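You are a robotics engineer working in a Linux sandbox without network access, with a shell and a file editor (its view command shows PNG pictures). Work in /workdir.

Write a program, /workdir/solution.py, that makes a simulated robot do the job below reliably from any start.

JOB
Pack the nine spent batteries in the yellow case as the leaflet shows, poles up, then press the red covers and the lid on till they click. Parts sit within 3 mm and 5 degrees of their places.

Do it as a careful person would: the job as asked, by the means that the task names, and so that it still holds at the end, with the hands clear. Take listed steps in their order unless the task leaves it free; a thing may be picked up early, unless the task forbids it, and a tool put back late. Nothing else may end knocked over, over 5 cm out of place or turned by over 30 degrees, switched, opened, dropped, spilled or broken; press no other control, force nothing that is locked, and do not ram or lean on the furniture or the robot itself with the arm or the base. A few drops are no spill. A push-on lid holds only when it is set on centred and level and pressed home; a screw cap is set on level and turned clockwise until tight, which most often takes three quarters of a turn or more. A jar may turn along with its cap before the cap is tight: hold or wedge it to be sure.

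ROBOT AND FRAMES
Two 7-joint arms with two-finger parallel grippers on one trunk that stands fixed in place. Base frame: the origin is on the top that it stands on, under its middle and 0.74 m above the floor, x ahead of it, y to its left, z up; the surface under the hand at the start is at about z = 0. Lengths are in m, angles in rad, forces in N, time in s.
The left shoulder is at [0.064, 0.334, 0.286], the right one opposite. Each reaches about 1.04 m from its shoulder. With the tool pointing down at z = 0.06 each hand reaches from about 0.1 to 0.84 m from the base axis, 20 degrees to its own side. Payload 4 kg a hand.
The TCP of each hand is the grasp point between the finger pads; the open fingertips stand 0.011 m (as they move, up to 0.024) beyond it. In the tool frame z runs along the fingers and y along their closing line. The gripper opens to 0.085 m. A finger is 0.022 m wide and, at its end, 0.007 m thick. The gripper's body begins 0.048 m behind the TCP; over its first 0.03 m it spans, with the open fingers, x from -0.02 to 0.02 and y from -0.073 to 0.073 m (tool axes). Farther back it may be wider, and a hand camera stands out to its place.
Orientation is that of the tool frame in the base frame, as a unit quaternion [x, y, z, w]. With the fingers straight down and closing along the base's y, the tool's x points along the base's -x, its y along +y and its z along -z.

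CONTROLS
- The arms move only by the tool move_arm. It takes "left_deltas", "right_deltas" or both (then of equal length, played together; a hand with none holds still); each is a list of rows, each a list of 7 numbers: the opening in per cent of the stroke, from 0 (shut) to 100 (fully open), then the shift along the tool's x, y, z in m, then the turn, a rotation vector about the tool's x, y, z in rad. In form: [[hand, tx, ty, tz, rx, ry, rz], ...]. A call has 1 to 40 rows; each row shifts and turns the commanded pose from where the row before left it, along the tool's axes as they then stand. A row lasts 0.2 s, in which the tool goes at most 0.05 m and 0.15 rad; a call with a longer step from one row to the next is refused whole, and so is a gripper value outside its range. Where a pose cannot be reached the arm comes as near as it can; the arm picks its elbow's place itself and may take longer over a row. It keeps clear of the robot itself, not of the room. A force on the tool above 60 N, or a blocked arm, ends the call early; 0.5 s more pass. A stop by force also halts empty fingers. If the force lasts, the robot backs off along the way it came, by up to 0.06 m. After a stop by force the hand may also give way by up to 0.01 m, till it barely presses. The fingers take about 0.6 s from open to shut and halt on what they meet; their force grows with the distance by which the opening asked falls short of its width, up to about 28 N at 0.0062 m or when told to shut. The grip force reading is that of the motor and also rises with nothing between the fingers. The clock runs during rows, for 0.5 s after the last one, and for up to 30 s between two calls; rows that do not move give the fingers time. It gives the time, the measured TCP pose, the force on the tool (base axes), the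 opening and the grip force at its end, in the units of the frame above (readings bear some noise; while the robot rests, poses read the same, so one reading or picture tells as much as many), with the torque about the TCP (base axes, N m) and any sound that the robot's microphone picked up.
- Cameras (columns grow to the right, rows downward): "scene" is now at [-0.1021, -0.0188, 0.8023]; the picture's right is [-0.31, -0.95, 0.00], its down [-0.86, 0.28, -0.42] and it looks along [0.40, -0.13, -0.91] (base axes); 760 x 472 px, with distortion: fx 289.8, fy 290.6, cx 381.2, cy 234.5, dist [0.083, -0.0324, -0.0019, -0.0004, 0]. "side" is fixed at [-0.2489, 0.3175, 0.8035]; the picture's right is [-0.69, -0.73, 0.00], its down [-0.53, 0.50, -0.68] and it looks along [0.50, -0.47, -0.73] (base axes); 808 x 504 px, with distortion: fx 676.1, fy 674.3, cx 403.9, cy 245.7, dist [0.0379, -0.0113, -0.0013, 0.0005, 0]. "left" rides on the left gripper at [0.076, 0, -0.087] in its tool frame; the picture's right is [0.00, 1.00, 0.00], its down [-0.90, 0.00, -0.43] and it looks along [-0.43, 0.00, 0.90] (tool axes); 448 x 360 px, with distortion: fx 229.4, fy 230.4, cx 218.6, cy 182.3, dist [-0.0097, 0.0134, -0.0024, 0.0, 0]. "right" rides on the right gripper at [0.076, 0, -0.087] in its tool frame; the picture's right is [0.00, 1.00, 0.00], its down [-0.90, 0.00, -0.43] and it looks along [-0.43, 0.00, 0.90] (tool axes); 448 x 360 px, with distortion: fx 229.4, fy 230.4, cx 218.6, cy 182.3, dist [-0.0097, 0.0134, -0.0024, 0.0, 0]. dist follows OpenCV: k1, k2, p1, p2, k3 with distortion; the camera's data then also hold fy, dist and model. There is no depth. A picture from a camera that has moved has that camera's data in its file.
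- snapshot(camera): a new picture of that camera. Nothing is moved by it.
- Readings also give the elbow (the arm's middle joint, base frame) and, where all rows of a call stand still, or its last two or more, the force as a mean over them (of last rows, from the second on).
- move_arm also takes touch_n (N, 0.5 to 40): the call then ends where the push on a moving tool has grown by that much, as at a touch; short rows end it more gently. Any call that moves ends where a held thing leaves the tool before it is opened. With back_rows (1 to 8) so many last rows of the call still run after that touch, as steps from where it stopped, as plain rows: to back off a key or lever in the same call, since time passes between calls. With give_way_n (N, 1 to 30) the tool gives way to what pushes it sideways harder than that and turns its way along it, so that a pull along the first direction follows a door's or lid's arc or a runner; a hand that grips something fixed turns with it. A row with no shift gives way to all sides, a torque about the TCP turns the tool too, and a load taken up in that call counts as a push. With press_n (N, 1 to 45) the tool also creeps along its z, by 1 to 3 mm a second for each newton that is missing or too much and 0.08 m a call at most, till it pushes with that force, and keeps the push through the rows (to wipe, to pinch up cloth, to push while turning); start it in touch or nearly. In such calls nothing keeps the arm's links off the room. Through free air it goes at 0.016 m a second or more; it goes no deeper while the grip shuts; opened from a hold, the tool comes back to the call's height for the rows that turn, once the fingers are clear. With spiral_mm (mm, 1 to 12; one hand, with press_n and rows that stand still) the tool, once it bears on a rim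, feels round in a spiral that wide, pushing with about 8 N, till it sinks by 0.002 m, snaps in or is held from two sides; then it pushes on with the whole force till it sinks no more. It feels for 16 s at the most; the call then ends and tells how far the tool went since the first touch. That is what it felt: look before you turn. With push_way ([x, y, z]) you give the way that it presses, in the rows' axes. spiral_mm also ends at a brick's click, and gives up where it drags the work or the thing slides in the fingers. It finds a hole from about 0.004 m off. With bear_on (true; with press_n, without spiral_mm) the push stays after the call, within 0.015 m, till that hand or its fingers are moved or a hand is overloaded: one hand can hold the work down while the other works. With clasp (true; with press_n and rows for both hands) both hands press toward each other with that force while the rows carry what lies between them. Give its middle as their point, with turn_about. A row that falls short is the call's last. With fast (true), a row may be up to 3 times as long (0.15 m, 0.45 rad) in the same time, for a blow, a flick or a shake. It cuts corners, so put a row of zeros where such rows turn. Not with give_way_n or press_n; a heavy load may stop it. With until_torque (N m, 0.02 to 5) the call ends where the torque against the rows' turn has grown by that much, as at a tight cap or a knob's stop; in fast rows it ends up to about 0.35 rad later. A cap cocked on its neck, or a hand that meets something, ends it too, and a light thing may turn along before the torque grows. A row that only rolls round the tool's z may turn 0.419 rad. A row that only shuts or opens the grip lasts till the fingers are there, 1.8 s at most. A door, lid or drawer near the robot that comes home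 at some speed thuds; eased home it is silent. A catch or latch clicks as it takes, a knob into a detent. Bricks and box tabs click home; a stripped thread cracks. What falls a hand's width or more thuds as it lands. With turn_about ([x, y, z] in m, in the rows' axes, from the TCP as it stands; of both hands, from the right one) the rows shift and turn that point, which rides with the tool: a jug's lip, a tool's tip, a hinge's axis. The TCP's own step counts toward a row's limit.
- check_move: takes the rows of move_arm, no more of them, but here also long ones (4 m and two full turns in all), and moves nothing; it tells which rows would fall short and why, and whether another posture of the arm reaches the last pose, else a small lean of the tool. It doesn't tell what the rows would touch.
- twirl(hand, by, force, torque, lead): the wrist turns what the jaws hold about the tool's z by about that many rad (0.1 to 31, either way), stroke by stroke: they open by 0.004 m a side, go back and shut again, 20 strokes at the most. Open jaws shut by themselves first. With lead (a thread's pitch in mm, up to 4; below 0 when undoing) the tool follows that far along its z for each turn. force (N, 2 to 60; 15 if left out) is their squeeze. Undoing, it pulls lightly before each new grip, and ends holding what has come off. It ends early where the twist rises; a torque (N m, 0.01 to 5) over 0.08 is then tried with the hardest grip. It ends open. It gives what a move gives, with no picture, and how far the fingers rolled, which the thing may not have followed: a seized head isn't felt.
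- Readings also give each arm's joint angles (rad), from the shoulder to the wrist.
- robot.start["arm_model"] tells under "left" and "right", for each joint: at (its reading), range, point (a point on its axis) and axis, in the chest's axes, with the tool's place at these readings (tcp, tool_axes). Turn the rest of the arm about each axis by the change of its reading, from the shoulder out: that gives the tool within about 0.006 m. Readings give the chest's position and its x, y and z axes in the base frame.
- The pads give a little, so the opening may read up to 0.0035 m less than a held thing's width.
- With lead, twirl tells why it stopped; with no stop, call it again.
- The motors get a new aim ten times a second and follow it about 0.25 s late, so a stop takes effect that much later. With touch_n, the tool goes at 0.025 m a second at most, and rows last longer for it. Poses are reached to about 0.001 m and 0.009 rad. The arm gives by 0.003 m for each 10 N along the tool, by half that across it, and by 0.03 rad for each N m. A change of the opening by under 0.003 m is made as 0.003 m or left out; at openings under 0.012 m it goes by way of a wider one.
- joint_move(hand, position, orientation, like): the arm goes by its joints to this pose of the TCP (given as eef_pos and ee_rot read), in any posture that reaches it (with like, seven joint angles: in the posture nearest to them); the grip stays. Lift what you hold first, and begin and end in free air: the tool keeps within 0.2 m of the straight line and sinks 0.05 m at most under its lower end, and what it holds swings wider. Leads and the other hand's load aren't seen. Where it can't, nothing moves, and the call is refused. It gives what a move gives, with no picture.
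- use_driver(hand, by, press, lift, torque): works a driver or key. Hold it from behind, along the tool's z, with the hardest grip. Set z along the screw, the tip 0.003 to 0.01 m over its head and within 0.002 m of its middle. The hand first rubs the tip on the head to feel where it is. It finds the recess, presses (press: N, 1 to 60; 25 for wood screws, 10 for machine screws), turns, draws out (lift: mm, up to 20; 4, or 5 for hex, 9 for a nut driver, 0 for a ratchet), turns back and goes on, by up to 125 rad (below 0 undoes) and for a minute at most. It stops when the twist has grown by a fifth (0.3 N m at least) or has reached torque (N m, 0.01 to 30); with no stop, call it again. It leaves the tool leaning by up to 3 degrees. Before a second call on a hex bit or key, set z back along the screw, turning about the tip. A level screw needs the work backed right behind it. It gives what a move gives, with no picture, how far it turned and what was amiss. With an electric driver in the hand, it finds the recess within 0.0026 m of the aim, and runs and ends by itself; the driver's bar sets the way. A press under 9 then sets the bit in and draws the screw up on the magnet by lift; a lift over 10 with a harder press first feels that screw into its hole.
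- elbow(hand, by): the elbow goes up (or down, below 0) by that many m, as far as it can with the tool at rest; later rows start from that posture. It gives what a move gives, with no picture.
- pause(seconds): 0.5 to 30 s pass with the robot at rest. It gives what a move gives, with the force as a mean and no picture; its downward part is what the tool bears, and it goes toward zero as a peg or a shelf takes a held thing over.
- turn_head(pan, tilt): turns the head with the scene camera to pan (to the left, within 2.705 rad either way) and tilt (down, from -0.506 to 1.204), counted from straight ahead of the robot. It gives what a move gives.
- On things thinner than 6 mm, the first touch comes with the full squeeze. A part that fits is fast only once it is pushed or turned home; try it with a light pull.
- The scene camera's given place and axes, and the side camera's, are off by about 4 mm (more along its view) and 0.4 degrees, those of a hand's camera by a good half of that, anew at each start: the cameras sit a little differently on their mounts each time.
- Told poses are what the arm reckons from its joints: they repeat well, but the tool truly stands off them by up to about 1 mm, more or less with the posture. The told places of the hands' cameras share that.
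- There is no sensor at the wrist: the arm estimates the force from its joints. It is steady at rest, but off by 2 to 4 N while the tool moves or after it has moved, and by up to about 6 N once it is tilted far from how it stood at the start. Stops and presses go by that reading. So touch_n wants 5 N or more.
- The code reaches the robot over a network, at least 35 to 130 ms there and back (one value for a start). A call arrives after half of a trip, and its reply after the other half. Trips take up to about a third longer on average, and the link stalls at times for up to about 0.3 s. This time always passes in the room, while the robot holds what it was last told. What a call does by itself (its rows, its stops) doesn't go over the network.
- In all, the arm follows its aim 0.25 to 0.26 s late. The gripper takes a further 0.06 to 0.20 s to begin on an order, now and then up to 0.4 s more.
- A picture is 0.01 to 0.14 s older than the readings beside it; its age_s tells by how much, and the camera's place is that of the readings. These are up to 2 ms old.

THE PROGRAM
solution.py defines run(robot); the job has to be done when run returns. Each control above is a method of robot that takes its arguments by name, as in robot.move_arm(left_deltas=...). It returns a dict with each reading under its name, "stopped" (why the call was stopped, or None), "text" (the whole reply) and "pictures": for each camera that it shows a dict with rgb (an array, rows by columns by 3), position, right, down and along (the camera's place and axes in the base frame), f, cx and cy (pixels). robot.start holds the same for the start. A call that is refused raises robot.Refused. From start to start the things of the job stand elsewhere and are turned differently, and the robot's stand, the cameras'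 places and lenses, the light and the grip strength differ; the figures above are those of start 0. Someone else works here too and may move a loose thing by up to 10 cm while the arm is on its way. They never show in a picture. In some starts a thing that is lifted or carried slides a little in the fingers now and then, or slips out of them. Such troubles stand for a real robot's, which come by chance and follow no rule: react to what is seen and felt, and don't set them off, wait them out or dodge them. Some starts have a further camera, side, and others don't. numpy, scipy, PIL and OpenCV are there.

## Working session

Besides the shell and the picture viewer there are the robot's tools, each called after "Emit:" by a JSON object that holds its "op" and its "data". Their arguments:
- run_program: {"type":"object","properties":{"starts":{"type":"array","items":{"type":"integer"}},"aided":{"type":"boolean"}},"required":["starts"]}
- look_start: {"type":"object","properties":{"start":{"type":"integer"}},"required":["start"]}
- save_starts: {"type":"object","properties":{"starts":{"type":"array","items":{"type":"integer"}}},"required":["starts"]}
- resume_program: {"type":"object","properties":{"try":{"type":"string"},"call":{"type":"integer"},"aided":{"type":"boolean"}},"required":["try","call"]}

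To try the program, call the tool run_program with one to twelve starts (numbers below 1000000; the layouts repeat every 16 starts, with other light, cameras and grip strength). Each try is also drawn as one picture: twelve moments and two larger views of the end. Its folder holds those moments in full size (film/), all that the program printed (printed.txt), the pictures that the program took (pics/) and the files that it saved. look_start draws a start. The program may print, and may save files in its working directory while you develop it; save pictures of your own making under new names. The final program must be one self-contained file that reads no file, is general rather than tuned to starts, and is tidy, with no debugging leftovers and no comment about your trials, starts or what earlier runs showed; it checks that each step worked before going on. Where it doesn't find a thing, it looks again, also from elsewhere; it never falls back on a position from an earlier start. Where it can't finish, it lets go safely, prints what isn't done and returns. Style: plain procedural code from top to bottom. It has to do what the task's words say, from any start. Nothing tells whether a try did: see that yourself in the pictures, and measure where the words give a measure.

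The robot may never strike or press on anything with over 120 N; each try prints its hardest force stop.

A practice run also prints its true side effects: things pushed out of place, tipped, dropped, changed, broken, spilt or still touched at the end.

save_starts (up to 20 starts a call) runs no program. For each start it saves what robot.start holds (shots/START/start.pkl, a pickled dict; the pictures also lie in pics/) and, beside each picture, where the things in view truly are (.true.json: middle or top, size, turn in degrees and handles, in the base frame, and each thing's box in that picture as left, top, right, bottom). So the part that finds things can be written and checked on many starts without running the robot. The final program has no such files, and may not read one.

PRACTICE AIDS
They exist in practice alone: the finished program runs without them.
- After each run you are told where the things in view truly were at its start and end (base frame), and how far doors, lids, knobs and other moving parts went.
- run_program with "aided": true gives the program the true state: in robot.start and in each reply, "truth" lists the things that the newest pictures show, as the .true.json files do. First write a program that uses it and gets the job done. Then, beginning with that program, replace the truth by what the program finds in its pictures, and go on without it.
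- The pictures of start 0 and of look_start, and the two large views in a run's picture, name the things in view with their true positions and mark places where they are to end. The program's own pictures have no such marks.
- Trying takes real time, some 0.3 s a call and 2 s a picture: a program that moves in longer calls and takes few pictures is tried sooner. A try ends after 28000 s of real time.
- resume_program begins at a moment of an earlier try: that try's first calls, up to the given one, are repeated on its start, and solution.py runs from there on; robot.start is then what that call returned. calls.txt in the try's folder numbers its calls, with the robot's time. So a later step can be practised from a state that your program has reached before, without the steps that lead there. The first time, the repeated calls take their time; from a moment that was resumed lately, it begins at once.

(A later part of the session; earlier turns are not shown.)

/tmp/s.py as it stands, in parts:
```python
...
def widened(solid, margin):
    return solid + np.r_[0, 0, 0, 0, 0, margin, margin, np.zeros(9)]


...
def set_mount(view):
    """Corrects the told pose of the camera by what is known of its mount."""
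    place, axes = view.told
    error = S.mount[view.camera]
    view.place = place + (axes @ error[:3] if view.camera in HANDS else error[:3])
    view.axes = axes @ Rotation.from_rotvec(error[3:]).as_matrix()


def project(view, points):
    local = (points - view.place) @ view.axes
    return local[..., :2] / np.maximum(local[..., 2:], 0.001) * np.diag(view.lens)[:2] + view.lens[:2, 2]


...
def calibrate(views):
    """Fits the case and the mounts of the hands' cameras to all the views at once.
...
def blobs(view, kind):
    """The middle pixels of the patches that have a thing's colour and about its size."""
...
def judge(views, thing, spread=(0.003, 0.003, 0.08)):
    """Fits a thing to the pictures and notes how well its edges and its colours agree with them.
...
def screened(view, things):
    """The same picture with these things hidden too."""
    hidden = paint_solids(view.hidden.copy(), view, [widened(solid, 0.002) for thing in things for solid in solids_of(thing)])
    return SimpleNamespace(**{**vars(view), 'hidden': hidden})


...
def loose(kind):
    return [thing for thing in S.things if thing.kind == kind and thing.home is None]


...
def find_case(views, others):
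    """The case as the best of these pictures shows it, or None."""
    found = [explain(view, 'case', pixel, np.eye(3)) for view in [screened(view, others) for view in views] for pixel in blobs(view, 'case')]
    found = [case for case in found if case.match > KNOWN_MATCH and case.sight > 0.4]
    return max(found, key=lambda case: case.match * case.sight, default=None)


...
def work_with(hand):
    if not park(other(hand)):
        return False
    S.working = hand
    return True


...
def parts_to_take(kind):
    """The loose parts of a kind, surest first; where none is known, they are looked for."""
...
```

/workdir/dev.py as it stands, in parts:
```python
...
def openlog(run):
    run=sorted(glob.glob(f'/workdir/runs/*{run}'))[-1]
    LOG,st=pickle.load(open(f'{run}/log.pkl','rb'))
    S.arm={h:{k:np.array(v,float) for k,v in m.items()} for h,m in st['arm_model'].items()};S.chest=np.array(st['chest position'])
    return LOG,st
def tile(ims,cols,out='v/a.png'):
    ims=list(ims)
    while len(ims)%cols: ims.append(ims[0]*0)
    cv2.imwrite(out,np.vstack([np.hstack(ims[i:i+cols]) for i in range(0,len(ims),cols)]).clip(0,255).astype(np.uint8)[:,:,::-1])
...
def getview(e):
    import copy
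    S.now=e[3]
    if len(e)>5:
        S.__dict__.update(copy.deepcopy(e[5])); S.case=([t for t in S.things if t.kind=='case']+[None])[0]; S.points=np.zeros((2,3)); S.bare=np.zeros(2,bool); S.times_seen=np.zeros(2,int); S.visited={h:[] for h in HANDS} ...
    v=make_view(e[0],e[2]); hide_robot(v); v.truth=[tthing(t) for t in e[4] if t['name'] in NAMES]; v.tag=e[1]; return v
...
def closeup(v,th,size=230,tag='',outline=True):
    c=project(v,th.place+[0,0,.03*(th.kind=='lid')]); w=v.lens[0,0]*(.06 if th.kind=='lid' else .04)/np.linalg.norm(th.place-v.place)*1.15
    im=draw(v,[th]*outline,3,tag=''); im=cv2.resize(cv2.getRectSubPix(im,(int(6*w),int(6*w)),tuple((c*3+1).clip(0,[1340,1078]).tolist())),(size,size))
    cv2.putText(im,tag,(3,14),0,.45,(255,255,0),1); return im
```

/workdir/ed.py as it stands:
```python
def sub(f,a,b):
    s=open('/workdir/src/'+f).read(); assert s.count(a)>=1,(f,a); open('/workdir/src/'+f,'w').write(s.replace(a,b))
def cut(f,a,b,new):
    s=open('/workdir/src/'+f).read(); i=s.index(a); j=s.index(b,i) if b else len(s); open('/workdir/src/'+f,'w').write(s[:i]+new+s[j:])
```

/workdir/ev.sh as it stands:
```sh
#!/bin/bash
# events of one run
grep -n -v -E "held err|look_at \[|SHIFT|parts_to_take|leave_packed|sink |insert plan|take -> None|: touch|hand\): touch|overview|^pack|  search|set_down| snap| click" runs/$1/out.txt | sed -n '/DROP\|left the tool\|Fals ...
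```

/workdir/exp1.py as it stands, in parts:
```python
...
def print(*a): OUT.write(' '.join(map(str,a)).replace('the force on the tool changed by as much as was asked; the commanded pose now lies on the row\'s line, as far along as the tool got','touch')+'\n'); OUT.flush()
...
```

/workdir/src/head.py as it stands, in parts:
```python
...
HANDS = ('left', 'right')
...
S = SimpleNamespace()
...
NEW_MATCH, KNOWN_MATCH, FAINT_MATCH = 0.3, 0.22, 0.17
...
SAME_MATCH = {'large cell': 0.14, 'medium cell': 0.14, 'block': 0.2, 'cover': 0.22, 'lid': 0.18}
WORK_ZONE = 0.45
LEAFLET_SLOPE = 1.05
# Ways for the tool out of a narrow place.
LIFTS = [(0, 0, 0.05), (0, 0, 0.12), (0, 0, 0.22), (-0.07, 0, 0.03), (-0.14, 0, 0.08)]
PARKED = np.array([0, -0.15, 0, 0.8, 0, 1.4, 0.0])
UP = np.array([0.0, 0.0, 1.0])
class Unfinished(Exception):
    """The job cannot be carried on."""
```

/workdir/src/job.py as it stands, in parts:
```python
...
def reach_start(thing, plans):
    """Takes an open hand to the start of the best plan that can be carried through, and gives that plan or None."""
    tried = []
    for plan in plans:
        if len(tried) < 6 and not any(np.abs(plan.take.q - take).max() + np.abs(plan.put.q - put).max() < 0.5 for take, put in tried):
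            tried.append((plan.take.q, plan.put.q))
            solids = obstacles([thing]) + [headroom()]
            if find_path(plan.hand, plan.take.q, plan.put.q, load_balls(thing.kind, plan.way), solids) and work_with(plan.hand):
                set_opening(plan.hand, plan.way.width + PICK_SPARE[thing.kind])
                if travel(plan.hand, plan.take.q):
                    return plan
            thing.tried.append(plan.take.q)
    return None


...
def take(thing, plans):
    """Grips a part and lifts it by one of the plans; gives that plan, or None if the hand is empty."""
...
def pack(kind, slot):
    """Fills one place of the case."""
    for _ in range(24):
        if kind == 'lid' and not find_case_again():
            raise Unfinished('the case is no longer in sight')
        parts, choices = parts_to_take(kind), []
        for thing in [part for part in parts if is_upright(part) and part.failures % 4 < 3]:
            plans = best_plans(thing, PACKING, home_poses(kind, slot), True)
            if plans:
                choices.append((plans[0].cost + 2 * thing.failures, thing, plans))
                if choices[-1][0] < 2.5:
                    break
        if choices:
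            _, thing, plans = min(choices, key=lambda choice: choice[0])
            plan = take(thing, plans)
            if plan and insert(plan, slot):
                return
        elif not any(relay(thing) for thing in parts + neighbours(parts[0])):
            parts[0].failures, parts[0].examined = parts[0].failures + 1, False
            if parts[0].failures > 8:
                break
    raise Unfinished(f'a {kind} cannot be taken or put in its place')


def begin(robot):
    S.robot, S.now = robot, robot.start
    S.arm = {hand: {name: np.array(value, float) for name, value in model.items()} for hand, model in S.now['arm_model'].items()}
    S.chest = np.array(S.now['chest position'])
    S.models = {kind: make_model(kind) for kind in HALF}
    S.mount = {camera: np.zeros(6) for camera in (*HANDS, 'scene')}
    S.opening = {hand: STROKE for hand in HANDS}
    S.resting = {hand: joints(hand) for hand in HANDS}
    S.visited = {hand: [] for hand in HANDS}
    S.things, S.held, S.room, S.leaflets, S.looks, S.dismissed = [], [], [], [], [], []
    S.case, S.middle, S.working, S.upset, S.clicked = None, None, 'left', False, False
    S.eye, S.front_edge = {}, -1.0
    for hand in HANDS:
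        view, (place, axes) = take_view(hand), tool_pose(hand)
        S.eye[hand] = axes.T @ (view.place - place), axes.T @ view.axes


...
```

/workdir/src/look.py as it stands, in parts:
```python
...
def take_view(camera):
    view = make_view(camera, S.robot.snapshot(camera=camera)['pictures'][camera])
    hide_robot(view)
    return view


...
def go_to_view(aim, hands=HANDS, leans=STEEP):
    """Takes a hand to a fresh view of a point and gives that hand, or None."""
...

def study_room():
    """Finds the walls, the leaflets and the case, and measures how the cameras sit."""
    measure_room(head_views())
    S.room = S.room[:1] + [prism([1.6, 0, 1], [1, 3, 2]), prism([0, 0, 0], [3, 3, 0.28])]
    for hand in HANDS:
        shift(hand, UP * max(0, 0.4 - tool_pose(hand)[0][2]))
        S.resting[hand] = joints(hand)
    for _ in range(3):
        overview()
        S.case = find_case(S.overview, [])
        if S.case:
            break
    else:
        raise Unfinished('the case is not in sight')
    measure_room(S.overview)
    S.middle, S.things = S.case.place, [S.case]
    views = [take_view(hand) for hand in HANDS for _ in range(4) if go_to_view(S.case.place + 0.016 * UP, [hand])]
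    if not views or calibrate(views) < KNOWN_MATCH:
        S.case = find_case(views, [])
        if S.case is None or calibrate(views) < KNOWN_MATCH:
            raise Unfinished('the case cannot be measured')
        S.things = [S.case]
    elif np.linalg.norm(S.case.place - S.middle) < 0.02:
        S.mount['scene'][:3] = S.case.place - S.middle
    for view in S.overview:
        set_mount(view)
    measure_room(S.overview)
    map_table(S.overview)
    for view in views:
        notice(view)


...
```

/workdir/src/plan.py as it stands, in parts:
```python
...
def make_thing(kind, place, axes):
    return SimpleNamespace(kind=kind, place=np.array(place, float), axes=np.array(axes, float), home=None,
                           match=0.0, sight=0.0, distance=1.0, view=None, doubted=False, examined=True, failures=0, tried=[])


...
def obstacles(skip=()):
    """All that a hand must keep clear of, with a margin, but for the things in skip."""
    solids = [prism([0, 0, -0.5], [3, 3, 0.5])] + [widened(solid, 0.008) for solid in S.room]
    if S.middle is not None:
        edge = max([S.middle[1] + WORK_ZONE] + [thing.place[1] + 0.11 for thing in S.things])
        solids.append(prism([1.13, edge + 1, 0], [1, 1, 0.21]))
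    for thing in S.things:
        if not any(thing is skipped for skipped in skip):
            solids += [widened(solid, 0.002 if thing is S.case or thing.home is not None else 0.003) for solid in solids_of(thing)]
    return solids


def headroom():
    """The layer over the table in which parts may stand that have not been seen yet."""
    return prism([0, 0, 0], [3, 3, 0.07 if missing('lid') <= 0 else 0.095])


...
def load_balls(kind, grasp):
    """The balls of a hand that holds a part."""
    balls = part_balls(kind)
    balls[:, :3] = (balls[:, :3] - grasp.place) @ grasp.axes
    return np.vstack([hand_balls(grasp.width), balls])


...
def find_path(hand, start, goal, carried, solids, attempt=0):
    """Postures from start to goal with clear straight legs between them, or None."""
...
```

```bash
cd /workdir && python3 - <<'E'
from ed import *
sub('plan.py',"[widened(solid, 0.008) for solid in S.room]","[widened(solid, S.margin) for solid in S.room]")
sub('head.py',"WORK_ZONE = 0.45\n","WORK_ZONE = 0.45\n# The gap kept to the walls and leaflets; it shrinks for a part that has been out of reach again and again.\nROOM_MARGIN = 0.008\n")
sub('job.py',"        parts, choices = parts_to_take(kind), []\n","        parts, choices = parts_to_take(kind), []\n        S.margin = ROOM_MARGIN / (1 + parts[0].failures // 3)\n")
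sub('job.py',"S.eye, S.front_edge = {}, -1.0","S.eye, S.front_edge, S.margin = {}, -1.0, ROOM_MARGIN")
sub('job.py','''            solids = obstacles([thing]) + [headroom()]
            if find_path(plan.hand, plan.take.q, plan.put.q, load_balls(thing.kind, plan.way), solids) and work_with(plan.hand):
''','''            load, solids = load_balls(thing.kind, plan.way), obstacles([thing]) + [headroom()]
            paths = (find_path(plan.hand, plan.take.q, plan.put.q, load, solids, attempt) for attempt in range(1 + min(thing.failures, 3)))
            if any(paths) and work_with(plan.hand):
''')
E
sed -i 's/^S.mount={c:np.zeros(6) for c in(.left.,.right.,.scene.)}$/&; S.margin=ROOM_MARGIN/' dev.py; grep -n "S.margin" dev.py | cut -c1-100; ./ev.sh 030_start1215 | head -60
```

```text
5:S.mount={c:np.zeros(6) for c in('left','right','scene')}; S.margin=ROOM_MARGIN
62: # 134 move_arm r [153.8 -69.8 148 ] F [0.6, 0.8, -2.5] w 0.0 : the held thing left the tool; the commanded pose is now the measured one 
63: find_dropped C [ 0.154 -0.07 0.148] # 136 cpu 15
65: pic41 NEW C[ 94 -105 13]up0 m0.50 d0.26 err[-1.1 1.4 -0 ] tilt90
67: pic42 DOUBT C[ 94 -105 13]up0 err[-1.1 1.4 -0 ] tilt90
69: examine pic46 C[ 94 -105 13]up0 m0.50 -> C[ 93 -104 13]up0 m0.34 err[-0.8 0.2 -0 ] tilt90
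80: relay C[ 92 -103 13]up0 # 177 cpu 19
84: relay C[ 92 -103 13]up0 # 177 cpu 30
90: examine pic57 C[ 120 -151 12]up0 m0.60 -> C[ 117 -148 13]up0 m0.34 err[ 1.2 0.2 -0 ] tilt90
91: relay C[ 117 -148 13]up0 # 204 cpu 34
95: relay C[ 117 -148 13]up0 # 204 cpu 45
99: relay C[ 117 -148 13]up0 # 204 cpu 54
105: examine pic63 C[310 -51 13]up0 m0.64 -> C[312 -58 13]up0 m0.29 err[ 1.3 0.3 -0 ] tilt90
106: relay C[312 -58 13]up0 # 230 cpu 58
108: close_in C[312 -58 13]up0 plan(left lean 39 cost 5.3) # 233 cpu 59
112: examine pic69 C[ 120 -151 25]up1 m0.62 -> C[ 122 -150 25]up1 m0.41 err[-0.3 -0.2 0 ] tilt0
125: CASE True [ 3.032 -1.421 0 ]
137: # 322 move_arm SPIRAL r [ 254.5 -223.2 62.9] F [0.6, 0.1, 1.5] w 0.0168 : it sank and bears again, or is held from two sides; the comma
146: CASE True [-3.113 0.728 0 ]
152: relay block[ 129 -432 24]up1 # 350 cpu 65
154: close_in block[ 129 -432 24]up1 plan(right lean 39 cost 6.0) # 355 cpu 68
158: examine pic95 block[380 -61 23]up1 m0.68 -> block[381 -61 24]up1 m0.52 err[-0.6 0.9 0 ] tilt0 yaw-0
161: # 392 move_arm l [379.7 -60.2 148.3] F [0.0, -0.1, 1.2] w 0.0 : the held thing left the tool; the commanded pose is now the measured on
162: find_dropped block [ 0.38 -0.06 0.148] # 394 cpu 70
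164: pic99 NEW block[282 155 24]up-1 m0.22 d0.41 ? err[ 130.7 -185.5 -11 ] tilt90 yaw34
165: pic99 NEW block[412 -32 13]up0 m0.36 d0.26 err[ 0.6 1.1 -0 ] tilt90 yaw-90
168: examine pic104 block[413 -30 13]up0 m0.53 -> block[412 -31 13]up0 m0.41 err[ 0.2 0.6 -0 ] tilt90 yaw-89
171: relay block[412 -31 13]up0 # 412 cpu 73
173: close_in block[412 -31 13]up0 plan(left lean 39 cost 5.6) # 414 cpu 74
174: pic105 GONE block[282 155 24]up-1 err[ 130.7 -185.5 -11 ] tilt90 yaw34
178: examine pic110 block[220 -51 23]up1 m0.58 -> block[221 -49 24]up1 m0.46 err[1.1 0.7 0 ] tilt0 yaw3
194: # 476 move_arm SPIRAL r [ 255.7 -173.3 73.9] F [0.2, 0.1, -0.6] w 0.0219 : it sank and bears again, or is held from two sides; the comm
204: CASE True [2.03 0.335 0 ]
207: # 498 move_arm SPIRAL r [ 255.6 -225.8 75.6] F [1.8, -1.0, 0.0] w 0.0309 : it sank and bears again, or is held from two sides; the comm
223: relay cover[ 149 -371 6]up1 # 524 cpu 79
225: close_in cover[ 149 -371 6]up1 plan(right lean 33 cost 4.9) # 526 cpu 81
229: examine pic136 cover[400 -11 6]up1 m0.72 -> cover[400 -11 6]up1 m0.52 err[-0.5 1 0.5] tilt0 yaw-0
239: find_case_again # 573 cpu 84
249:finish # 597 cpu 84
250:END calls 599 time 1066.9 cpu 84
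```

```bash
cd /workdir && grep -n -B6 -A6 "CASE False" runs/030_start1120/out.txt | sed "s/  */ /g; s/\.\([] ]\)/\1/g" | cut -c1-150 | head -40; echo; grep -v -E "look_at \[|held err" runs/030_start1414/out.txt | grep -n -E "search|NEW|GONE|DOUBT|overview|examine|^pack" | sed "s/  */ /g; s/\.\([] ]\)/\1/g" | cut -c1-110 | head -60
```

```text
34-pack large cell 0 # 91 cpu 12
35- parts_to_take large cell # 91 cpu 12
36- take large cell[217 163 30]up1 [568] # 91 cpu 12
37- close_in large cell[217 163 30]up1 plan(right lean 0 cost 1.3) # 93 cpu 12
38- insert plan(right lean 0 cost 1.3) 0 # 101 cpu 13
39- pic33 held err[ 0 0.2 -1.4] tilt1 case err[-8.5 -1.3 0.5] tilt0 yaw-0
40: CASE False [0 0 0]
41- find_case_again # 104 cpu 13
42- look_at [ 0.242 -0.096 0.033] (-0.1, 0.2) # 104 cpu 13
43- pic34 held err[ 0.1 -0 -1.8] tilt12 case err[-8.5 -1.3 0.5] tilt0 yaw-0
44: CASE False [0 0 0]
45- look_at [ 0.233 -0.096 0.033] (-0.1, 0.2) # 107 cpu 13
46- pic35 held err[-0.3 -0.6 -1.9] tilt12 case err[ 0.6 -0.6 0.5] tilt0 yaw0
47- pic36 held err[ 1 -0.8 -1.6] tilt0 case err[ 0.9 -0.8 0.5] tilt0 yaw0
48- sink right large cell [ 0.254 -0.007 0.062] # 113 cpu 14
49- # 115 move_arm r [253.9 -6.9 64.2] F [0.9, 0.2, 1.6] w 0.0329 stopped in row 8 (right hand): touch 
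50- leave_packed right [0 0 0.087] 0 # 115 cpu 14

2: overview # 10 cpu 1
5: pic15 NEW large cell[ 48 -111 30]up1 m0.47 d0.38 err[ 1.6 -1 0.5] tilt0
6: pic15 NEW cover[ 224 -326 6]up1 m0.63 d0.35 err[1.6 1.4 0.5] tilt0 yaw-0
7: pic15 NEW block[ 253 -263 24]up1 m0.51 d0.29 err[-0 0.5 0 ] tilt0 yaw-1
8: pic15 NEW block[146 -76 24]up1 m0.43 d0.31 err[ 0.4 -0.7 0 ] tilt0 yaw-3
9: pic15 NEW medium cell[285 133 25]up1 m0.43 d0.41 err[-0.5 -2.9 0 ] tilt0
10: pic15 NEW cover[ 359 -291 6]up1 m0.59 d0.40 err[0.2 1.9 0.5] tilt0 yaw0
11: pic15 NEW cover[ -15 -238 6]up1 m0.59 d0.43 err[3 0.7 0.5] tilt0 yaw4
12: pic15 NEW block[ 302 -301 24]up1 m0.49 d0.38 err[0.3 2.1 0 ] tilt0 yaw1
13: pic15 NEW lid[395 -69 42]up1 m0.59 d0.26 err[0 2.3 0.5] tilt0 yaw3
14: pic15 NEW medium cell[58 67 25]up1 m0.40 d0.42 err[ 0.7 -1.5 0 ] tilt0
15: pic15 NEW cover[ 283 -418 6]up1 m0.66 d0.44 err[0.2 1.9 0.5] tilt0 yaw-3
16:search # 49 cpu 6
17: pic27 NEW large cell[478 151 30]up1 m0.31 d0.24 err[-0.7 1.1 0.5] tilt0
18: pic28 NEW block[ 431 -422 24]up1 m0.47 d0.23 err[-0.3 1.2 0 ] tilt0 yaw-1
20:pack large cell 0 # 95 cpu 14
28:pack large cell 1 # 117 cpu 15
36:pack large cell 2 # 136 cpu 17
38: search_afresh large cell # 136 cpu 17
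39: overview # 136 cpu 17
40: search [1] # 144 cpu 17
41: search_afresh large cell # 193 cpu 21
42: overview # 193 cpu 21
43: search [1] # 201 cpu 22
45: pic77 NEW large cell[392 96 30]up1 m0.56 d0.36 ? err[-0.9 1.5 0.5] tilt0
46: examine pic80 large cell[392 96 30]up1 m0.56 -> large cell[392 97 30]up1 m0.47 err[-0.4 0.8 0.5] tilt0
53:pack medium cell 0 # 279 cpu 28
61:pack medium cell 1 # 298 cpu 30
69:pack block 0 # 317 cpu 31
77:pack block 1 # 339 cpu 32
87:pack block 2 # 360 cpu 33
95:pack block 3 # 379 cpu 34
103:pack cover 0 # 400 cpu 34
112:pack cover 1 # 420 cpu 35
121:pack cover 2 # 443 cpu 36
132:pack cover 3 # 467 cpu 39
143:pack lid 0 # 489 cpu 40
```

```bash
cd /workdir && grep -h "calibrate ->" runs/030_*/out.txt | tr '\n' ' '; grep "held err" runs/030_start1120/out.txt | sed "s/  */ /g" | cut -c1-90 | head -8; cat > t42.py <<'E'
exec(open('dev.py').read())
import os
for d in sorted(glob.glob('runs/030_*')+glob.glob('runs/027_*')+glob.glob('runs/026_*')):
    LOG,_=openlog(os.path.basename(d))
    base=[i for i,e in enumerate(LOG) if e[0]!='scene' and i>=8 and e[1]=='study_room']
    v=getview(LOG[base[0]]); T=[x for x in v.truth if x.kind=='case'][0]; c0=S.case
    getview(LOG[base[-1]+1]); f=lambda c:np.r_[(T.place-c.place)[:2]*1e3,(np.degrees(np.arctan2(*(T.axes.T@c.axes)[1::-1,0]))+90)%180-90].round(1)
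    print(d[5:],len(base),'before',f(c0),'after',f(S.case))
E
python3 t42.py
```

```text
 calibrate -> 0.7173013995434031  calibrate -> 0.23744472381763287  calibrate -> 0.7390456314203835  calibrate -> 0.7255184829996486  calibrate -> 0.681479581218981  calibrate -> 0.7314629739522424  calibrate -> 0.7225893197470218  calibrate -> 0.69928966378822  pic33 held err[ 0. 0.2 -1.4] tilt1 case err[-8.5 -1.3 0.5] tilt0 yaw-0
 pic34 held err[ 0.1 -0. -1.8] tilt12 case err[-8.5 -1.3 0.5] tilt0 yaw-0
 pic35 held err[-0.3 -0.6 -1.9] tilt12 case err[ 0.6 -0.6 0.5] tilt0 yaw0
 pic36 held err[ 1. -0.8 -1.6] tilt0 case err[ 0.9 -0.8 0.5] tilt0 yaw0
 pic41 held err[ 0.4 -1.9 -1.3] tilt1 case err[ 1.4 -0.6 0.5] tilt0 yaw-0
 pic46 held err[ 0.9 -1.2 -0. ] tilt0 case err[ 1.3 -0.6 0.5] tilt0 yaw-0
 pic51 held err[ 0.2 -0.6 0.6] tilt0 case err[ 1.2 -0.8 0.5] tilt0 yaw-0
 pic56 held err[-0.3 -0.9 0.3] tilt0 case err[ 1. -0.8 0.5] tilt0 yaw-0
026_start1 4 before [ 6.6  1.  -1.2] after [-0.1 -0.  -0.6]
026_start10 8 before [-11.8   5.6   0.4] after [-0.4 -0.8  0.1]
026_start2 8 before [-1.2 -1.8 -0.4] after [-0.1 -0.7 -0.1]
026_start3 8 before [-4.2  9.   0.6] after [-0.7 -1.1  0. ]
026_start5 8 before [ 2.4 -2.   0.5] after [-0.6 -0.  -0.1]
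026_start6 8 before [-0.6 -1.  -0.3] after [0.6 0.2 0. ]
026_start7 8 before [-5.4 -4.4 -0.5] after [ 1.5 -0.8 -0.7]
026_start9 8 before [ 0.6 -1.3 -0.9] after [ 1.2 -0.7 -0.5]
027_start100 8 before [-7.7  2.4 -0.3] after [-0.  -0.5 -0.7]
027_start1009 4 before [ 4.4  0.6 -0.5] after [ 1.3 -0.4 -0.6]
027_start201 8 before [-3.1  6.  -0.4] after [ 0.7 -0.5 -0.5]
027_start302 8 before [-6.6  3.7 -0.1] after [ 0.8 -0.6  0.4]
027_start403 8 before [-0.4 -6.  -0.4] after [ 0.1 -0.2 -0.1]
027_start504 8 before [-4.6  3.1  0.5] after [1.2 0.4 0.5]
027_start605 8 before [ 0.4 -1.5 -0.1] after [ 1.5 -0.8  0.2]
027_start706 8 before [-0.9  8.1 -0.5] after [ 0.5 -1.  -0.4]
027_start807 8 before [-7.8 -3.5 -0.7] after [ 0.  -0.6 -0.3]
027_start908 8 before [-11.9  -1.1  -0.2] after [ 0.5 -0.5 -0.8]
030_start1108 8 before [-11.2   5.   -0.6] after [-0.3 -0.7 -0.5]
030_start1120 8 before [-15.3   0.1   0.3] after [-8.5 -1.3  0.2]
030_start1131 8 before [-8.2 -3.   0.2] after [ 0.2 -0.6 -0.1]
030_start1215 8 before [-11.4   3.9   0.2] after [ 0.6 -0.1  0.1]
030_start1301 8 before [-5.1  1.  -0.2] after [-0.5 -0.4 -0. ]
030_start1414 8 before [-4.3  2.5 -0.3] after [ 0.4 -0.  -0.1]
030_start1513 8 before [-3.1 -1.2 -0.6] after [ 0.8 -0.3 -0.2]
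030_start1612 8 before [-1.2  2.1 -0.6] after [ 0.5 -1.  -0.3]
```

```bash
cd /workdir && python3 - <<'E'
from ed import *
cut('look.py',"    views = [take_view(hand) for hand in HANDS for _ in range(4)","    for view in S.overview:\n        set_mount(view)",
'''    views = measure_case()
    if np.linalg.norm(S.case.place - S.middle) < 0.025:
        S.mount['scene'][:3] = S.case.place - S.middle
''')
sub('look.py','def study_room():','''def measure_case():
    """Fits the case and the mounts of the hands' cameras to views from all round, and gives these views."""
    for least_match in (0.55, 0.45, NEW_MATCH):
        S.mount.update({hand: np.zeros(6) for hand in HANDS})
        views = [take_view(hand) for hand in HANDS for _ in range(4) if go_to_view(S.case.place + 0.016 * UP, [hand])]
        S.case = find_case(views, []) or S.case
        S.things = [S.case]
        if views and calibrate(views) > least_match:
            return views
    raise Unfinished('the case cannot be measured')


def study_room():''')
E
sed -n '/^def measure_case/,/^def search/p' src/look.py; cat > t43.py <<'E'
exec(open('dev.py').read())
LOG,_=openlog('030_start1414'); ims=[]
for i,e in enumerate(LOG[:78]):
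    if e[0]=='scene' or i<8: continue
    v=getview(e); t=make_thing('large cell',[.392,.098,.0305],np.eye(3)); u=project(v,t.place)
    d=np.linalg.norm(t.place-v.place)
    if 10<u[0]<438 and 10<u[1]<350 and d<.45:
        r=screened(v,[x for x in S.things if not x.doubted]); m=judge([r],t)
        print(i,e[1],round(d,2),'m',round(m,2),'s',round(t.sight,2),len(blobs(r,'large cell')),[ (x.place[:2]*1e3).round() for x in loose('large cell')])
        ims.append(closeup(r,t,200,str(i)))
tile(ims[:24],8)
E
python3 t43.py
```

```text
def measure_case():
    """Fits the case and the mounts of the hands' cameras to views from all round, and gives these views."""
    for least_match in (0.55, 0.45, NEW_MATCH):
        S.mount.update({hand: np.zeros(6) for hand in HANDS})
        views = [take_view(hand) for hand in HANDS for _ in range(4) if go_to_view(S.case.place + 0.016 * UP, [hand])]
        S.case = find_case(views, []) or S.case
        S.things = [S.case]
        if views and calibrate(views) > least_match:
            return views
    raise Unfinished('the case cannot be measured')


def study_room():
    """Finds the walls, the leaflets and the case, and measures how the cameras sit."""
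    measure_room(head_views())
    S.room = S.room[:1] + [prism([1.6, 0, 1], [1, 3, 2]), prism([0, 0, 0], [3, 3, 0.28])]
    for hand in HANDS:
        shift(hand, UP * max(0, 0.4 - tool_pose(hand)[0][2]))
        S.resting[hand] = joints(hand)
    for _ in range(3):
        overview()
        S.case = find_case(S.overview, [])
        if S.case:
            break
    else:
        raise Unfinished('the case is not in sight')
    measure_room(S.overview)
    S.middle, S.things = S.case.place, [S.case]
    views = measure_case()
    if np.linalg.norm(S.case.place - S.middle) < 0.025:
        S.mount['scene'][:3] = S.case.place - S.middle
    for view in S.overview:
        set_mount(view)
    measure_room(S.overview)
    map_table(S.overview)
    for view in views:
        notice(view)


def search(kinds):
9 study_room 0.42 m 0.13 s 1.0 2 []
12 study_room 0.38 m 0.17 s 1.0 2 []
14 study_room 0.39 m 0.38 s 0.95 1 []
20 search/look_at 0.28 m 0.51 s 0.69 2 [array([  50., -113.])]
22 search/look_at 0.25 m 0.27 s 1.0 2 [array([  50., -113.])]
27 search/look_at 0.23 m 0.26 s 1.0 2 [array([  51., -112.])]
34 pack/insert 0.28 m 0.46 s 0.65 2 [array([479., 152.])]
35 pack/insert/leave_packed 0.29 m 0.45 s 0.64 1 [array([479., 152.])]
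36 pack/take/close_in 0.24 m 0.23 s 1.0 1 [array([479., 152.])]
37 pack/take/close_in 0.2 m 0.27 s 1.0 1 [array([478., 153.])]
38 pack/take/close_in 0.16 m 0.22 s 0.78 1 [array([478., 153.])]
39 pack/insert 0.31 m 0.45 s 0.48 1 []
40 pack/insert/leave_packed 0.31 m 0.46 s 0.48 1 []
44 pack/parts_to_take/search_afresh/search/look_at 0.23 m 0.21 s 1.0 1 []
45 pack/parts_to_take/search_afresh/search/look_at 0.2 m 0.27 s 1.0 1 []
63 pack/parts_to_take/search_afresh/search/look_at 0.21 m 0.44 s 0.63 1 []
76 pack/parts_to_take/search_afresh/search/look_at 0.3 m 0.56 s 0.59 1 []
77 pack/parts_to_take/search_afresh/search/look_at 0.36 m 0.56 s 0.73 1 []
```

View /workdir/v/a.png

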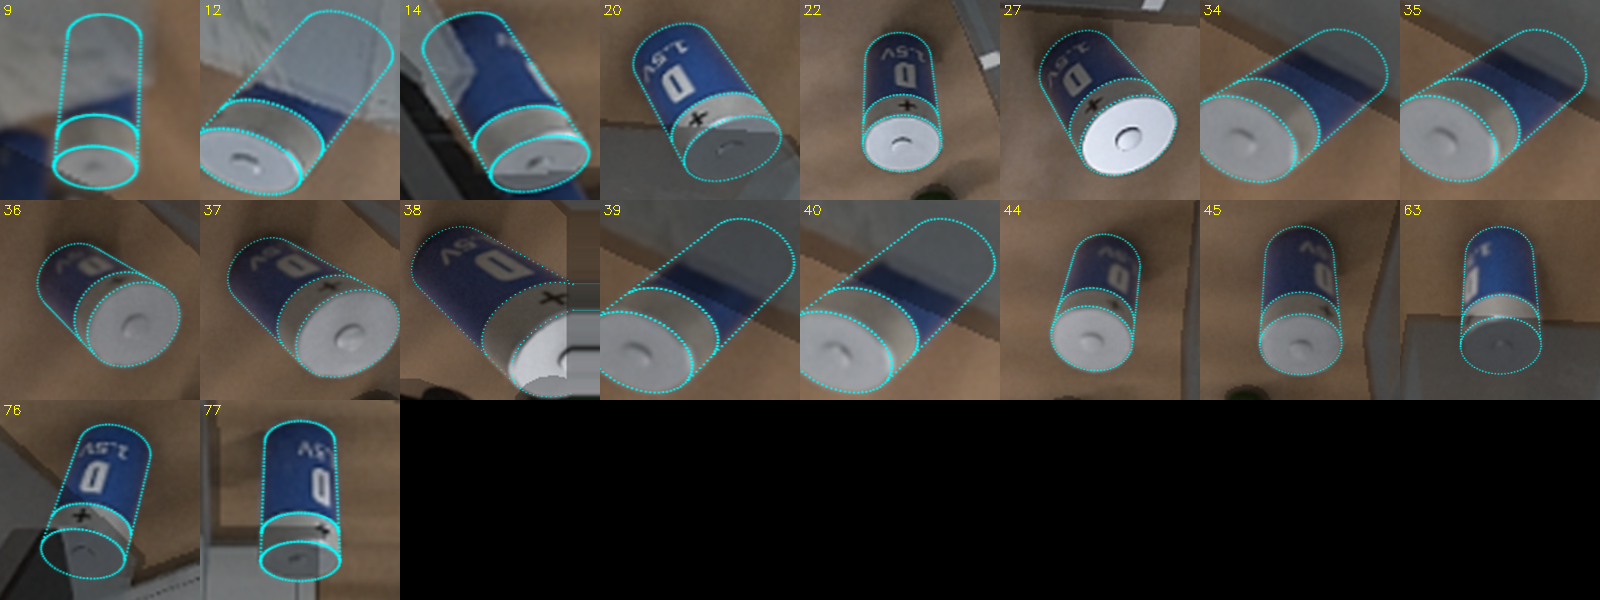

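```bash
cd /workdir && wc -l src/*.py && cat src/find.py
```

```text
  266 src/find.py
   67 src/head.py
  343 src/job.py
  187 src/kin.py
  244 src/look.py
   78 src/motion.py
  250 src/plan.py
  290 src/sight.py
 1725 total
# ---------------------------------------------------------------- finding things

def rests(kind):
    """The ways in which a thing can rest flat on a level top, upright first."""
    tips = [np.eye(3), turn_y(np.pi), turn_y(np.pi / 2), turn_y(np.pi / 2) @ turn_z(np.pi / 2)]
    return tips[:1 if kind in ('case', 'lid') else 3 if kind in CELLS else 4]


def slants(kind):
    """Ways in which a part can lean against something."""
    return [turn_y(tilt) @ turn_z(spin) for tilt in np.radians([20, 45, 70, 110, 135, 160]) for spin in (0, np.pi / 2)[:1 if kind in CELLS else 2]]


def blobs(view, kind):
    """The middle pixels of the patches that have a thing's colour and about its size."""
    found = []
    for colour in SEED_COLOURS[kind]:
        mask = ((view.colour[colour] > 0.5) & (view.hidden == 0)).astype(np.uint8)
        _, _, stats, middles = cv2.connectedComponentsWithStats(cv2.morphologyEx(mask, cv2.MORPH_OPEN, np.ones((2, 2), np.uint8)))
        places = at_height(view, middles[1:], MARK_HEIGHT[kind])
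        distance = np.linalg.norm(places - view.place, axis=1)
        area = stats[1:, 4] * (distance / view.lens[0, 0]) ** 2
        least, most = (0.004, 0.06) if kind == 'case' else (0.00002 if colour == 'spot' else 0.00006, 0.005)
        fitting = (area > least) & (area < most) & (stats[1:, 4] > 8)
        if kind != 'case':
            fitting &= (distance < SIGHT) & in_work_zone(places)
        found += list(middles[1:][fitting][np.argsort(-area[fitting])])
    return found


def judge(views, thing, spread=(0.003, 0.003, 0.08)):
    """Fits a thing to the pictures and notes how well its edges and its colours agree with them.

    spread tells how far it may shift along x and y and turn about z; then, if given, shift along z and turn about x and y.
    """
    freedoms = np.vstack([on_table(thing), twists(thing.place, np.eye(3)[2:], np.eye(3)[:2])])
    count = 2 if thing.kind in CELLS and abs(thing.axes[2, 2]) > 0.99 and len(spread) == 3 else len(spread)
    edges = fit(views, thing, freedoms[:count], spread[:count])
    colours, sight = colour_match(views, thing.kind, thing.place[None], thing.axes[None])
    thing.match, thing.sight = edges * colours[0], sight[0]
    thing.distance = min(np.linalg.norm(thing.place - view.place) for view in views)
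    return thing.match


def best_poses(views, kind, place, rest, step, yaws):
    """For each yaw, the free place of a small grid where a thing's colours fit best, and how well; best first."""
    tries = np.array(list(product(yaws, step * np.arange(-2, 3), step * np.arange(-2, 3))))
    places = place + np.c_[tries[:, 1:], np.zeros(len(tries))]
    axes = Rotation.from_rotvec(tries[:, :1] * [0, 0, 1]).as_matrix() @ rest
    colours, sight = colour_match(views, kind, places, axes)
    taken = [solid for thing in S.things if kind != 'case' and thing.examined and not thing.doubted for solid in solids_of(thing)]
    scores = (colours * (sight + 1) / 2 * (tool_slack(places, axes, part_balls(kind), taken) > -0.004)).reshape(len(yaws), 25)
    return [(places[25 * i + scores[i].argmax()], yaws[i], scores[i].max()) for i in np.argsort(-scores.max(1))]


def locate(views, kind, near, rest, floor=0.0):
    """The thing that best explains the pictures near a place, resting in the given way."""
    step = 0.02 if kind == 'case' else 0.007
    place = np.r_[near[:2], floor + half_height(kind, rest)]
    standing = abs(rest[2, 2]) > 0.99
    yaws = np.arange(1 if standing and kind in CELLS else 12 if standing and kind != 'case' else 24) * np.pi / 12
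    found = [make_thing(kind, place, rest)]
    for start, yaw, score in best_poses(views, kind, place, rest, step, yaws)[:4]:
        if score > 0.25:
            start, yaw, _ = best_poses(views, kind, start, rest, 0.35 * step, yaw + np.array([0, -0.09, 0.09])[:len(yaws)])[0]
            found.append(make_thing(kind, start, turn_z(yaw) @ rest))
            judge(views, found[-1], (0.004, 0.004, 0.04) if kind == 'case' else (0.003, 0.003, 0.08))
    return best_of(found)


def explain(view, kind, pixel, rest):
    """The thing that best explains a patch, resting on the table in the given way."""
    return locate([view], kind, at_height(view, pixel, MARK_HEIGHT[kind] if rest[2, 2] > 0.5 else half_height(kind, rest)), rest)


def best_of(things):
    return max(things, key=lambda thing: thing.match)


def blocked(eye, points, solid):
    """Whether a solid stands between the eye and each point."""
    return gaps(points[:, None] + np.linspace(0.15, 1, 24)[:, None] ** 2 * (eye - points[:, None]), solid).min(1) < 0.002


def screened(view, things):
    """The same picture with these things hidden too."""
    hidden = paint_solids(view.hidden.copy(), view, [widened(solid, 0.002) for thing in things for solid in solids_of(thing)])
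    return SimpleNamespace(**{**vars(view), 'hidden': hidden})


def screened_before(view, thing):
    """The same picture with all that stands before a thing hidden."""
    points = S.models[thing.kind].edges[0][::5] @ thing.axes.T + thing.place
    return screened(view, [front for front in S.things if front is not thing
                           and any(blocked(view.place, points, solid).any() for solid in solids_of(front))])


def forget(thing):
    S.things = [known for known in S.things if known is not thing]


def loose(kind):
    return [thing for thing in S.things if thing.kind == kind and thing.home is None]


def neighbours(thing):
    """The small loose parts of other kinds that stand close to a thing, nearest first."""
    others = [part for kind in PLACES if kind not in (thing.kind, 'lid') for part in loose(kind) if not part.doubted]
    apart = np.array([gaps(part.place, solids_of(thing)[0]) for part in others])
    return [others[i] for i in np.argsort(apart) if apart[i] < 0.08]


def missing(kind):
    """How many parts of a kind are not accounted for."""
    return len(PLACES[kind]) - sum(thing.kind == kind and not thing.doubted for thing in S.things + S.held)


def track(view, thing):
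    """Looks for a known loose part where it was last seen."""
    clear, trial = screened_before(view, thing), make_thing(thing.kind, thing.place, thing.axes)
    distance = np.linalg.norm(thing.place - view.place)
    if distance > SIGHT or colour_match([clear], thing.kind, thing.place[None], thing.axes[None])[1][0] < 0.75:
        return
    points = S.models[thing.kind].patches[0] @ thing.axes.T + thing.place
    if judge([clear], trial) > (SAME_MATCH[thing.kind] if is_upright(thing) else FAINT_MATCH):
        if thing.examined:
            thing.view, thing.doubted = view, False
        if distance < max(thing.distance, 0.25) and (thing.distance > 0.2 or trial.match > 0.65 * thing.match):
            thing.place, thing.axes, thing.match, thing.distance = trial.place, trial.axes, trial.match, distance
    elif sample(view.colour['wood'], project(view, points)).mean() > 0.8:
        forget(thing)
    elif distance < max(thing.distance, 0.3):
        thing.doubted = True


def discover(view, kind):
    """Adds the parts of a kind that explain patches for which no known thing stands.

    Once something has fallen, parts may lie in any way, and faint likenesses are kept to be examined.
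    """
    rest_of_view = screened(view, [thing for thing in S.things if not thing.doubted])
    for pixel in blobs(rest_of_view, kind)[:12]:
        if rest_of_view.hidden[int(pixel[1]), int(pixel[0])]:
            continue
        thing = best_of([explain(rest_of_view, kind, pixel, rest) for rest in rests(kind)[:4 if S.upset else 1]])
        thing.view, thing.examined, thing.doubted = view, not S.upset, thing.match < NEW_MATCH or thing.sight < 0.85
        near = [known for known in S.things if known.doubted and np.linalg.norm(known.place - thing.place) < 0.04]
        if thing.distance > SIGHT + 0.02 or not in_work_zone(thing.place[None])[0]:
            continue
        if thing.doubted and (not S.upset or thing.match < FAINT_MATCH or thing.sight < 0.7
                              or any(known.kind == kind for known in near)):
            continue
        if thing.match < 0.45 and any(known.kind == kind and np.linalg.norm(known.place - thing.place) < 0.02 for known in S.dismissed):
            continue
        if not thing.doubted:
            for known in near:
                forget(known)
        S.things.append(thing)
        rest_of_view = screened(rest_of_view, [thing])


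def notice(view):
    """Brings the list of things and the map of what is still to be searched up to date with a picture."""
    for thing in [thing for kind in PLACES for thing in loose(kind)]:
        track(view, thing)
    for kind in ('lid', *CELLS, 'cover', 'block'):
        if missing(kind) > 0:
            discover(view, kind)
        if missing(kind) <= 0 and all(thing.examined or thing.doubted for thing in loose(kind)):
            S.things = [thing for thing in S.things if thing.kind != kind or not thing.doubted]
    explained = screened(view, S.things).hidden
    low, high = project(view, S.points + 0.005 * UP), project(view, S.points + 0.045 * UP)
    seen = (sample(cv2.erode(1 - explained, np.ones((7, 7), np.uint8)), low) > 0.9) & (np.linalg.norm(S.points - view.place, axis=1) < SIGHT - 0.05)
    S.bare[seen] = ((sample(view.colour['wood'], low) > 0.5) & (sample(view.colour['wood'] + explained, high) > 0.5))[seen]
    S.times_seen += seen & (sample(cv2.erode(1 - view.hidden, np.ones((51, 51), np.uint8)), low) > 0.9)
    for thing in S.things:
        S.bare |= gaps(S.points, solids_of(thing)[0]) < 0.012


def shows_top(view, thing):
    """Whether a picture shows the top of a packed part where it ought to be."""
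    if view is None:
        return False
    points, normals, colours = S.models[thing.kind].patches
    top = (normals[:, 2] > 0.9) & (colours != 'slate')
    points = points[top] @ thing.axes.T + thing.place
    pixels = project(view, points)[:, None]
    covered = np.any([blocked(view.place, points + 0.002 * UP, solid) for front in S.things if front is not thing for solid in solids_of(front)], 0)
    seen = sample(1 - view.hidden, pixels) * ~covered[:, None]
    return seen.mean() > 0.3 and (seen * colour_at(view, colours[top], pixels)).sum() > 0.3 * seen.sum()


def hollowness(views, cover, side):
    """How hollow the pictures show a cover's upper (1) or lower (-1) face; below zero where it is closed."""
    points = np.array(list(product(np.linspace(-0.6, 0.6, 7), np.linspace(-0.55, 0.55, 5), [side]))) * HALF['cover'] @ cover.axes.T + cover.place
    total = 0.0
    for view in views:
        pixels, facing = project(view, points), side * unit(view.place - cover.place) @ cover.axes[:, 2]
        total += max(0, facing - 0.2) * (sample(1 - view.hidden, pixels) * (sample(view.colour['hollow'], pixels) - 0.04)).mean()
    return total


def find_case(views, others):
    """The case as the best of these pictures shows it, or None."""
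    found = [explain(view, 'case', pixel, np.eye(3)) for view in [screened(view, others) for view in views] for pixel in blobs(view, 'case')]
    found = [case for case in found if case.match > KNOWN_MATCH and case.sight > 0.4]
    return max(found, key=lambda case: case.match * case.sight, default=None)


# ---------------------------------------------------------------- the room

def table_grid():
    x, y = np.meshgrid(np.arange(-0.13, 0.95, 0.005), np.arange(-1.1, 0.8, 0.005), indexing='ij')
    return np.dstack([x, y, np.zeros_like(x)])


def wood_map(views, grid):
    """Where the pictures show the bare top of the table."""
    seen = np.array([sample(view.framed, project(view, grid)) for view in views])
    wood = np.array([sample(view.colour['wood'], project(view, grid)) for view in views])
    return ((seen * wood).sum(0) > 0.5 * seen.sum(0) + 0.1).astype(np.uint8)


def least_band(values, share=0.4):
    """The middle of the lowest band of values that is at least this share as dense as the densest."""
    near = np.abs(values - values[:, None]) < 0.008
    counts = near.sum(1)
    return np.median(values[near[np.where(counts >= share * counts.max(), values, np.inf).argmin()]])


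def measure_room(views):
    """Finds the wall at the right, the wall at the back and the leaflets from where the table's wood ends."""
    grid = table_grid()
    _, labels, stats, _ = cv2.connectedComponentsWithStats(wood_map(views, grid), connectivity=4)
    wood = (labels > 0) & (stats[labels, 4] > 300)
    if wood.sum() < 2000:
        raise Unfinished('the table is not in sight')
    xs, ys = grid[:, 0, 0], grid[0, :, 1]
    S.side_wall = least_band(ys[wood.argmax(1)][wood.any(1)]) - 0.0025
    depth = np.where(wood.any(0), xs[::-1][wood[::-1].argmax(0)] + 0.0025, xs[0])
    foot = least_band(depth[wood.any(0)], 1.0)
    S.back_wall = max(np.percentile(depth, 98), foot + 0.2)
    ends = np.flatnonzero(np.diff(np.r_[0, (depth < foot + 0.015) & (ys > S.side_wall + 0.02), 0])).reshape(-1, 2) - [0, 1]
    slope = turn_y(-LEAFLET_SLOPE)
    S.leaflets = [prism([foot, (right + left) / 2, 0] + slope @ [0.154, 0, -0.1], [0.154, (left - right) / 2, 0.1], 0, slope)
                  for right, left in ys[ends] if left - right > 0.15]
    S.room = [prism([0, S.side_wall - 1.015, 1], [3, 1, 2]), prism([S.back_wall + 1, 0, 1], [1, 3, 2])] + S.leaflets


def in_work_zone(points):
    """Whether points lie on the part of the table round the case that belongs to this job."""
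    offset = points - S.middle
    return ((np.abs(offset[:, :2]) < WORK_ZONE).all(1) & (points[:, 0] > S.front_edge + 0.025) & (points[:, 1] > S.side_wall)
            & np.all([gaps(points * [1, 1, 0], solid) > 0 for solid in S.room + trunk_solids()], 0))


def map_table(views):
    """Lays a grid of points over the work zone and notes which of them the head sees bare."""
    grid = table_grid()
    wood = wood_map(views, grid)
    S.front_edge = least_band(grid[:, 0, 0][wood.argmax(0)][wood.any(0)])
    points = grid[::2, ::2].reshape(-1, 3)
    inside = in_work_zone(points) & (points[:, 1] > S.side_wall + 0.012)
    inside &= np.all([gaps(points, solid) > 0.015 for solid in S.room + trunk_solids()], 0)
    S.points, S.times_seen = points[inside], np.zeros(inside.sum(), int)
    S.bare = cv2.erode(wood, np.ones((2, 2), np.uint8))[::2, ::2].ravel()[inside] > 0
```

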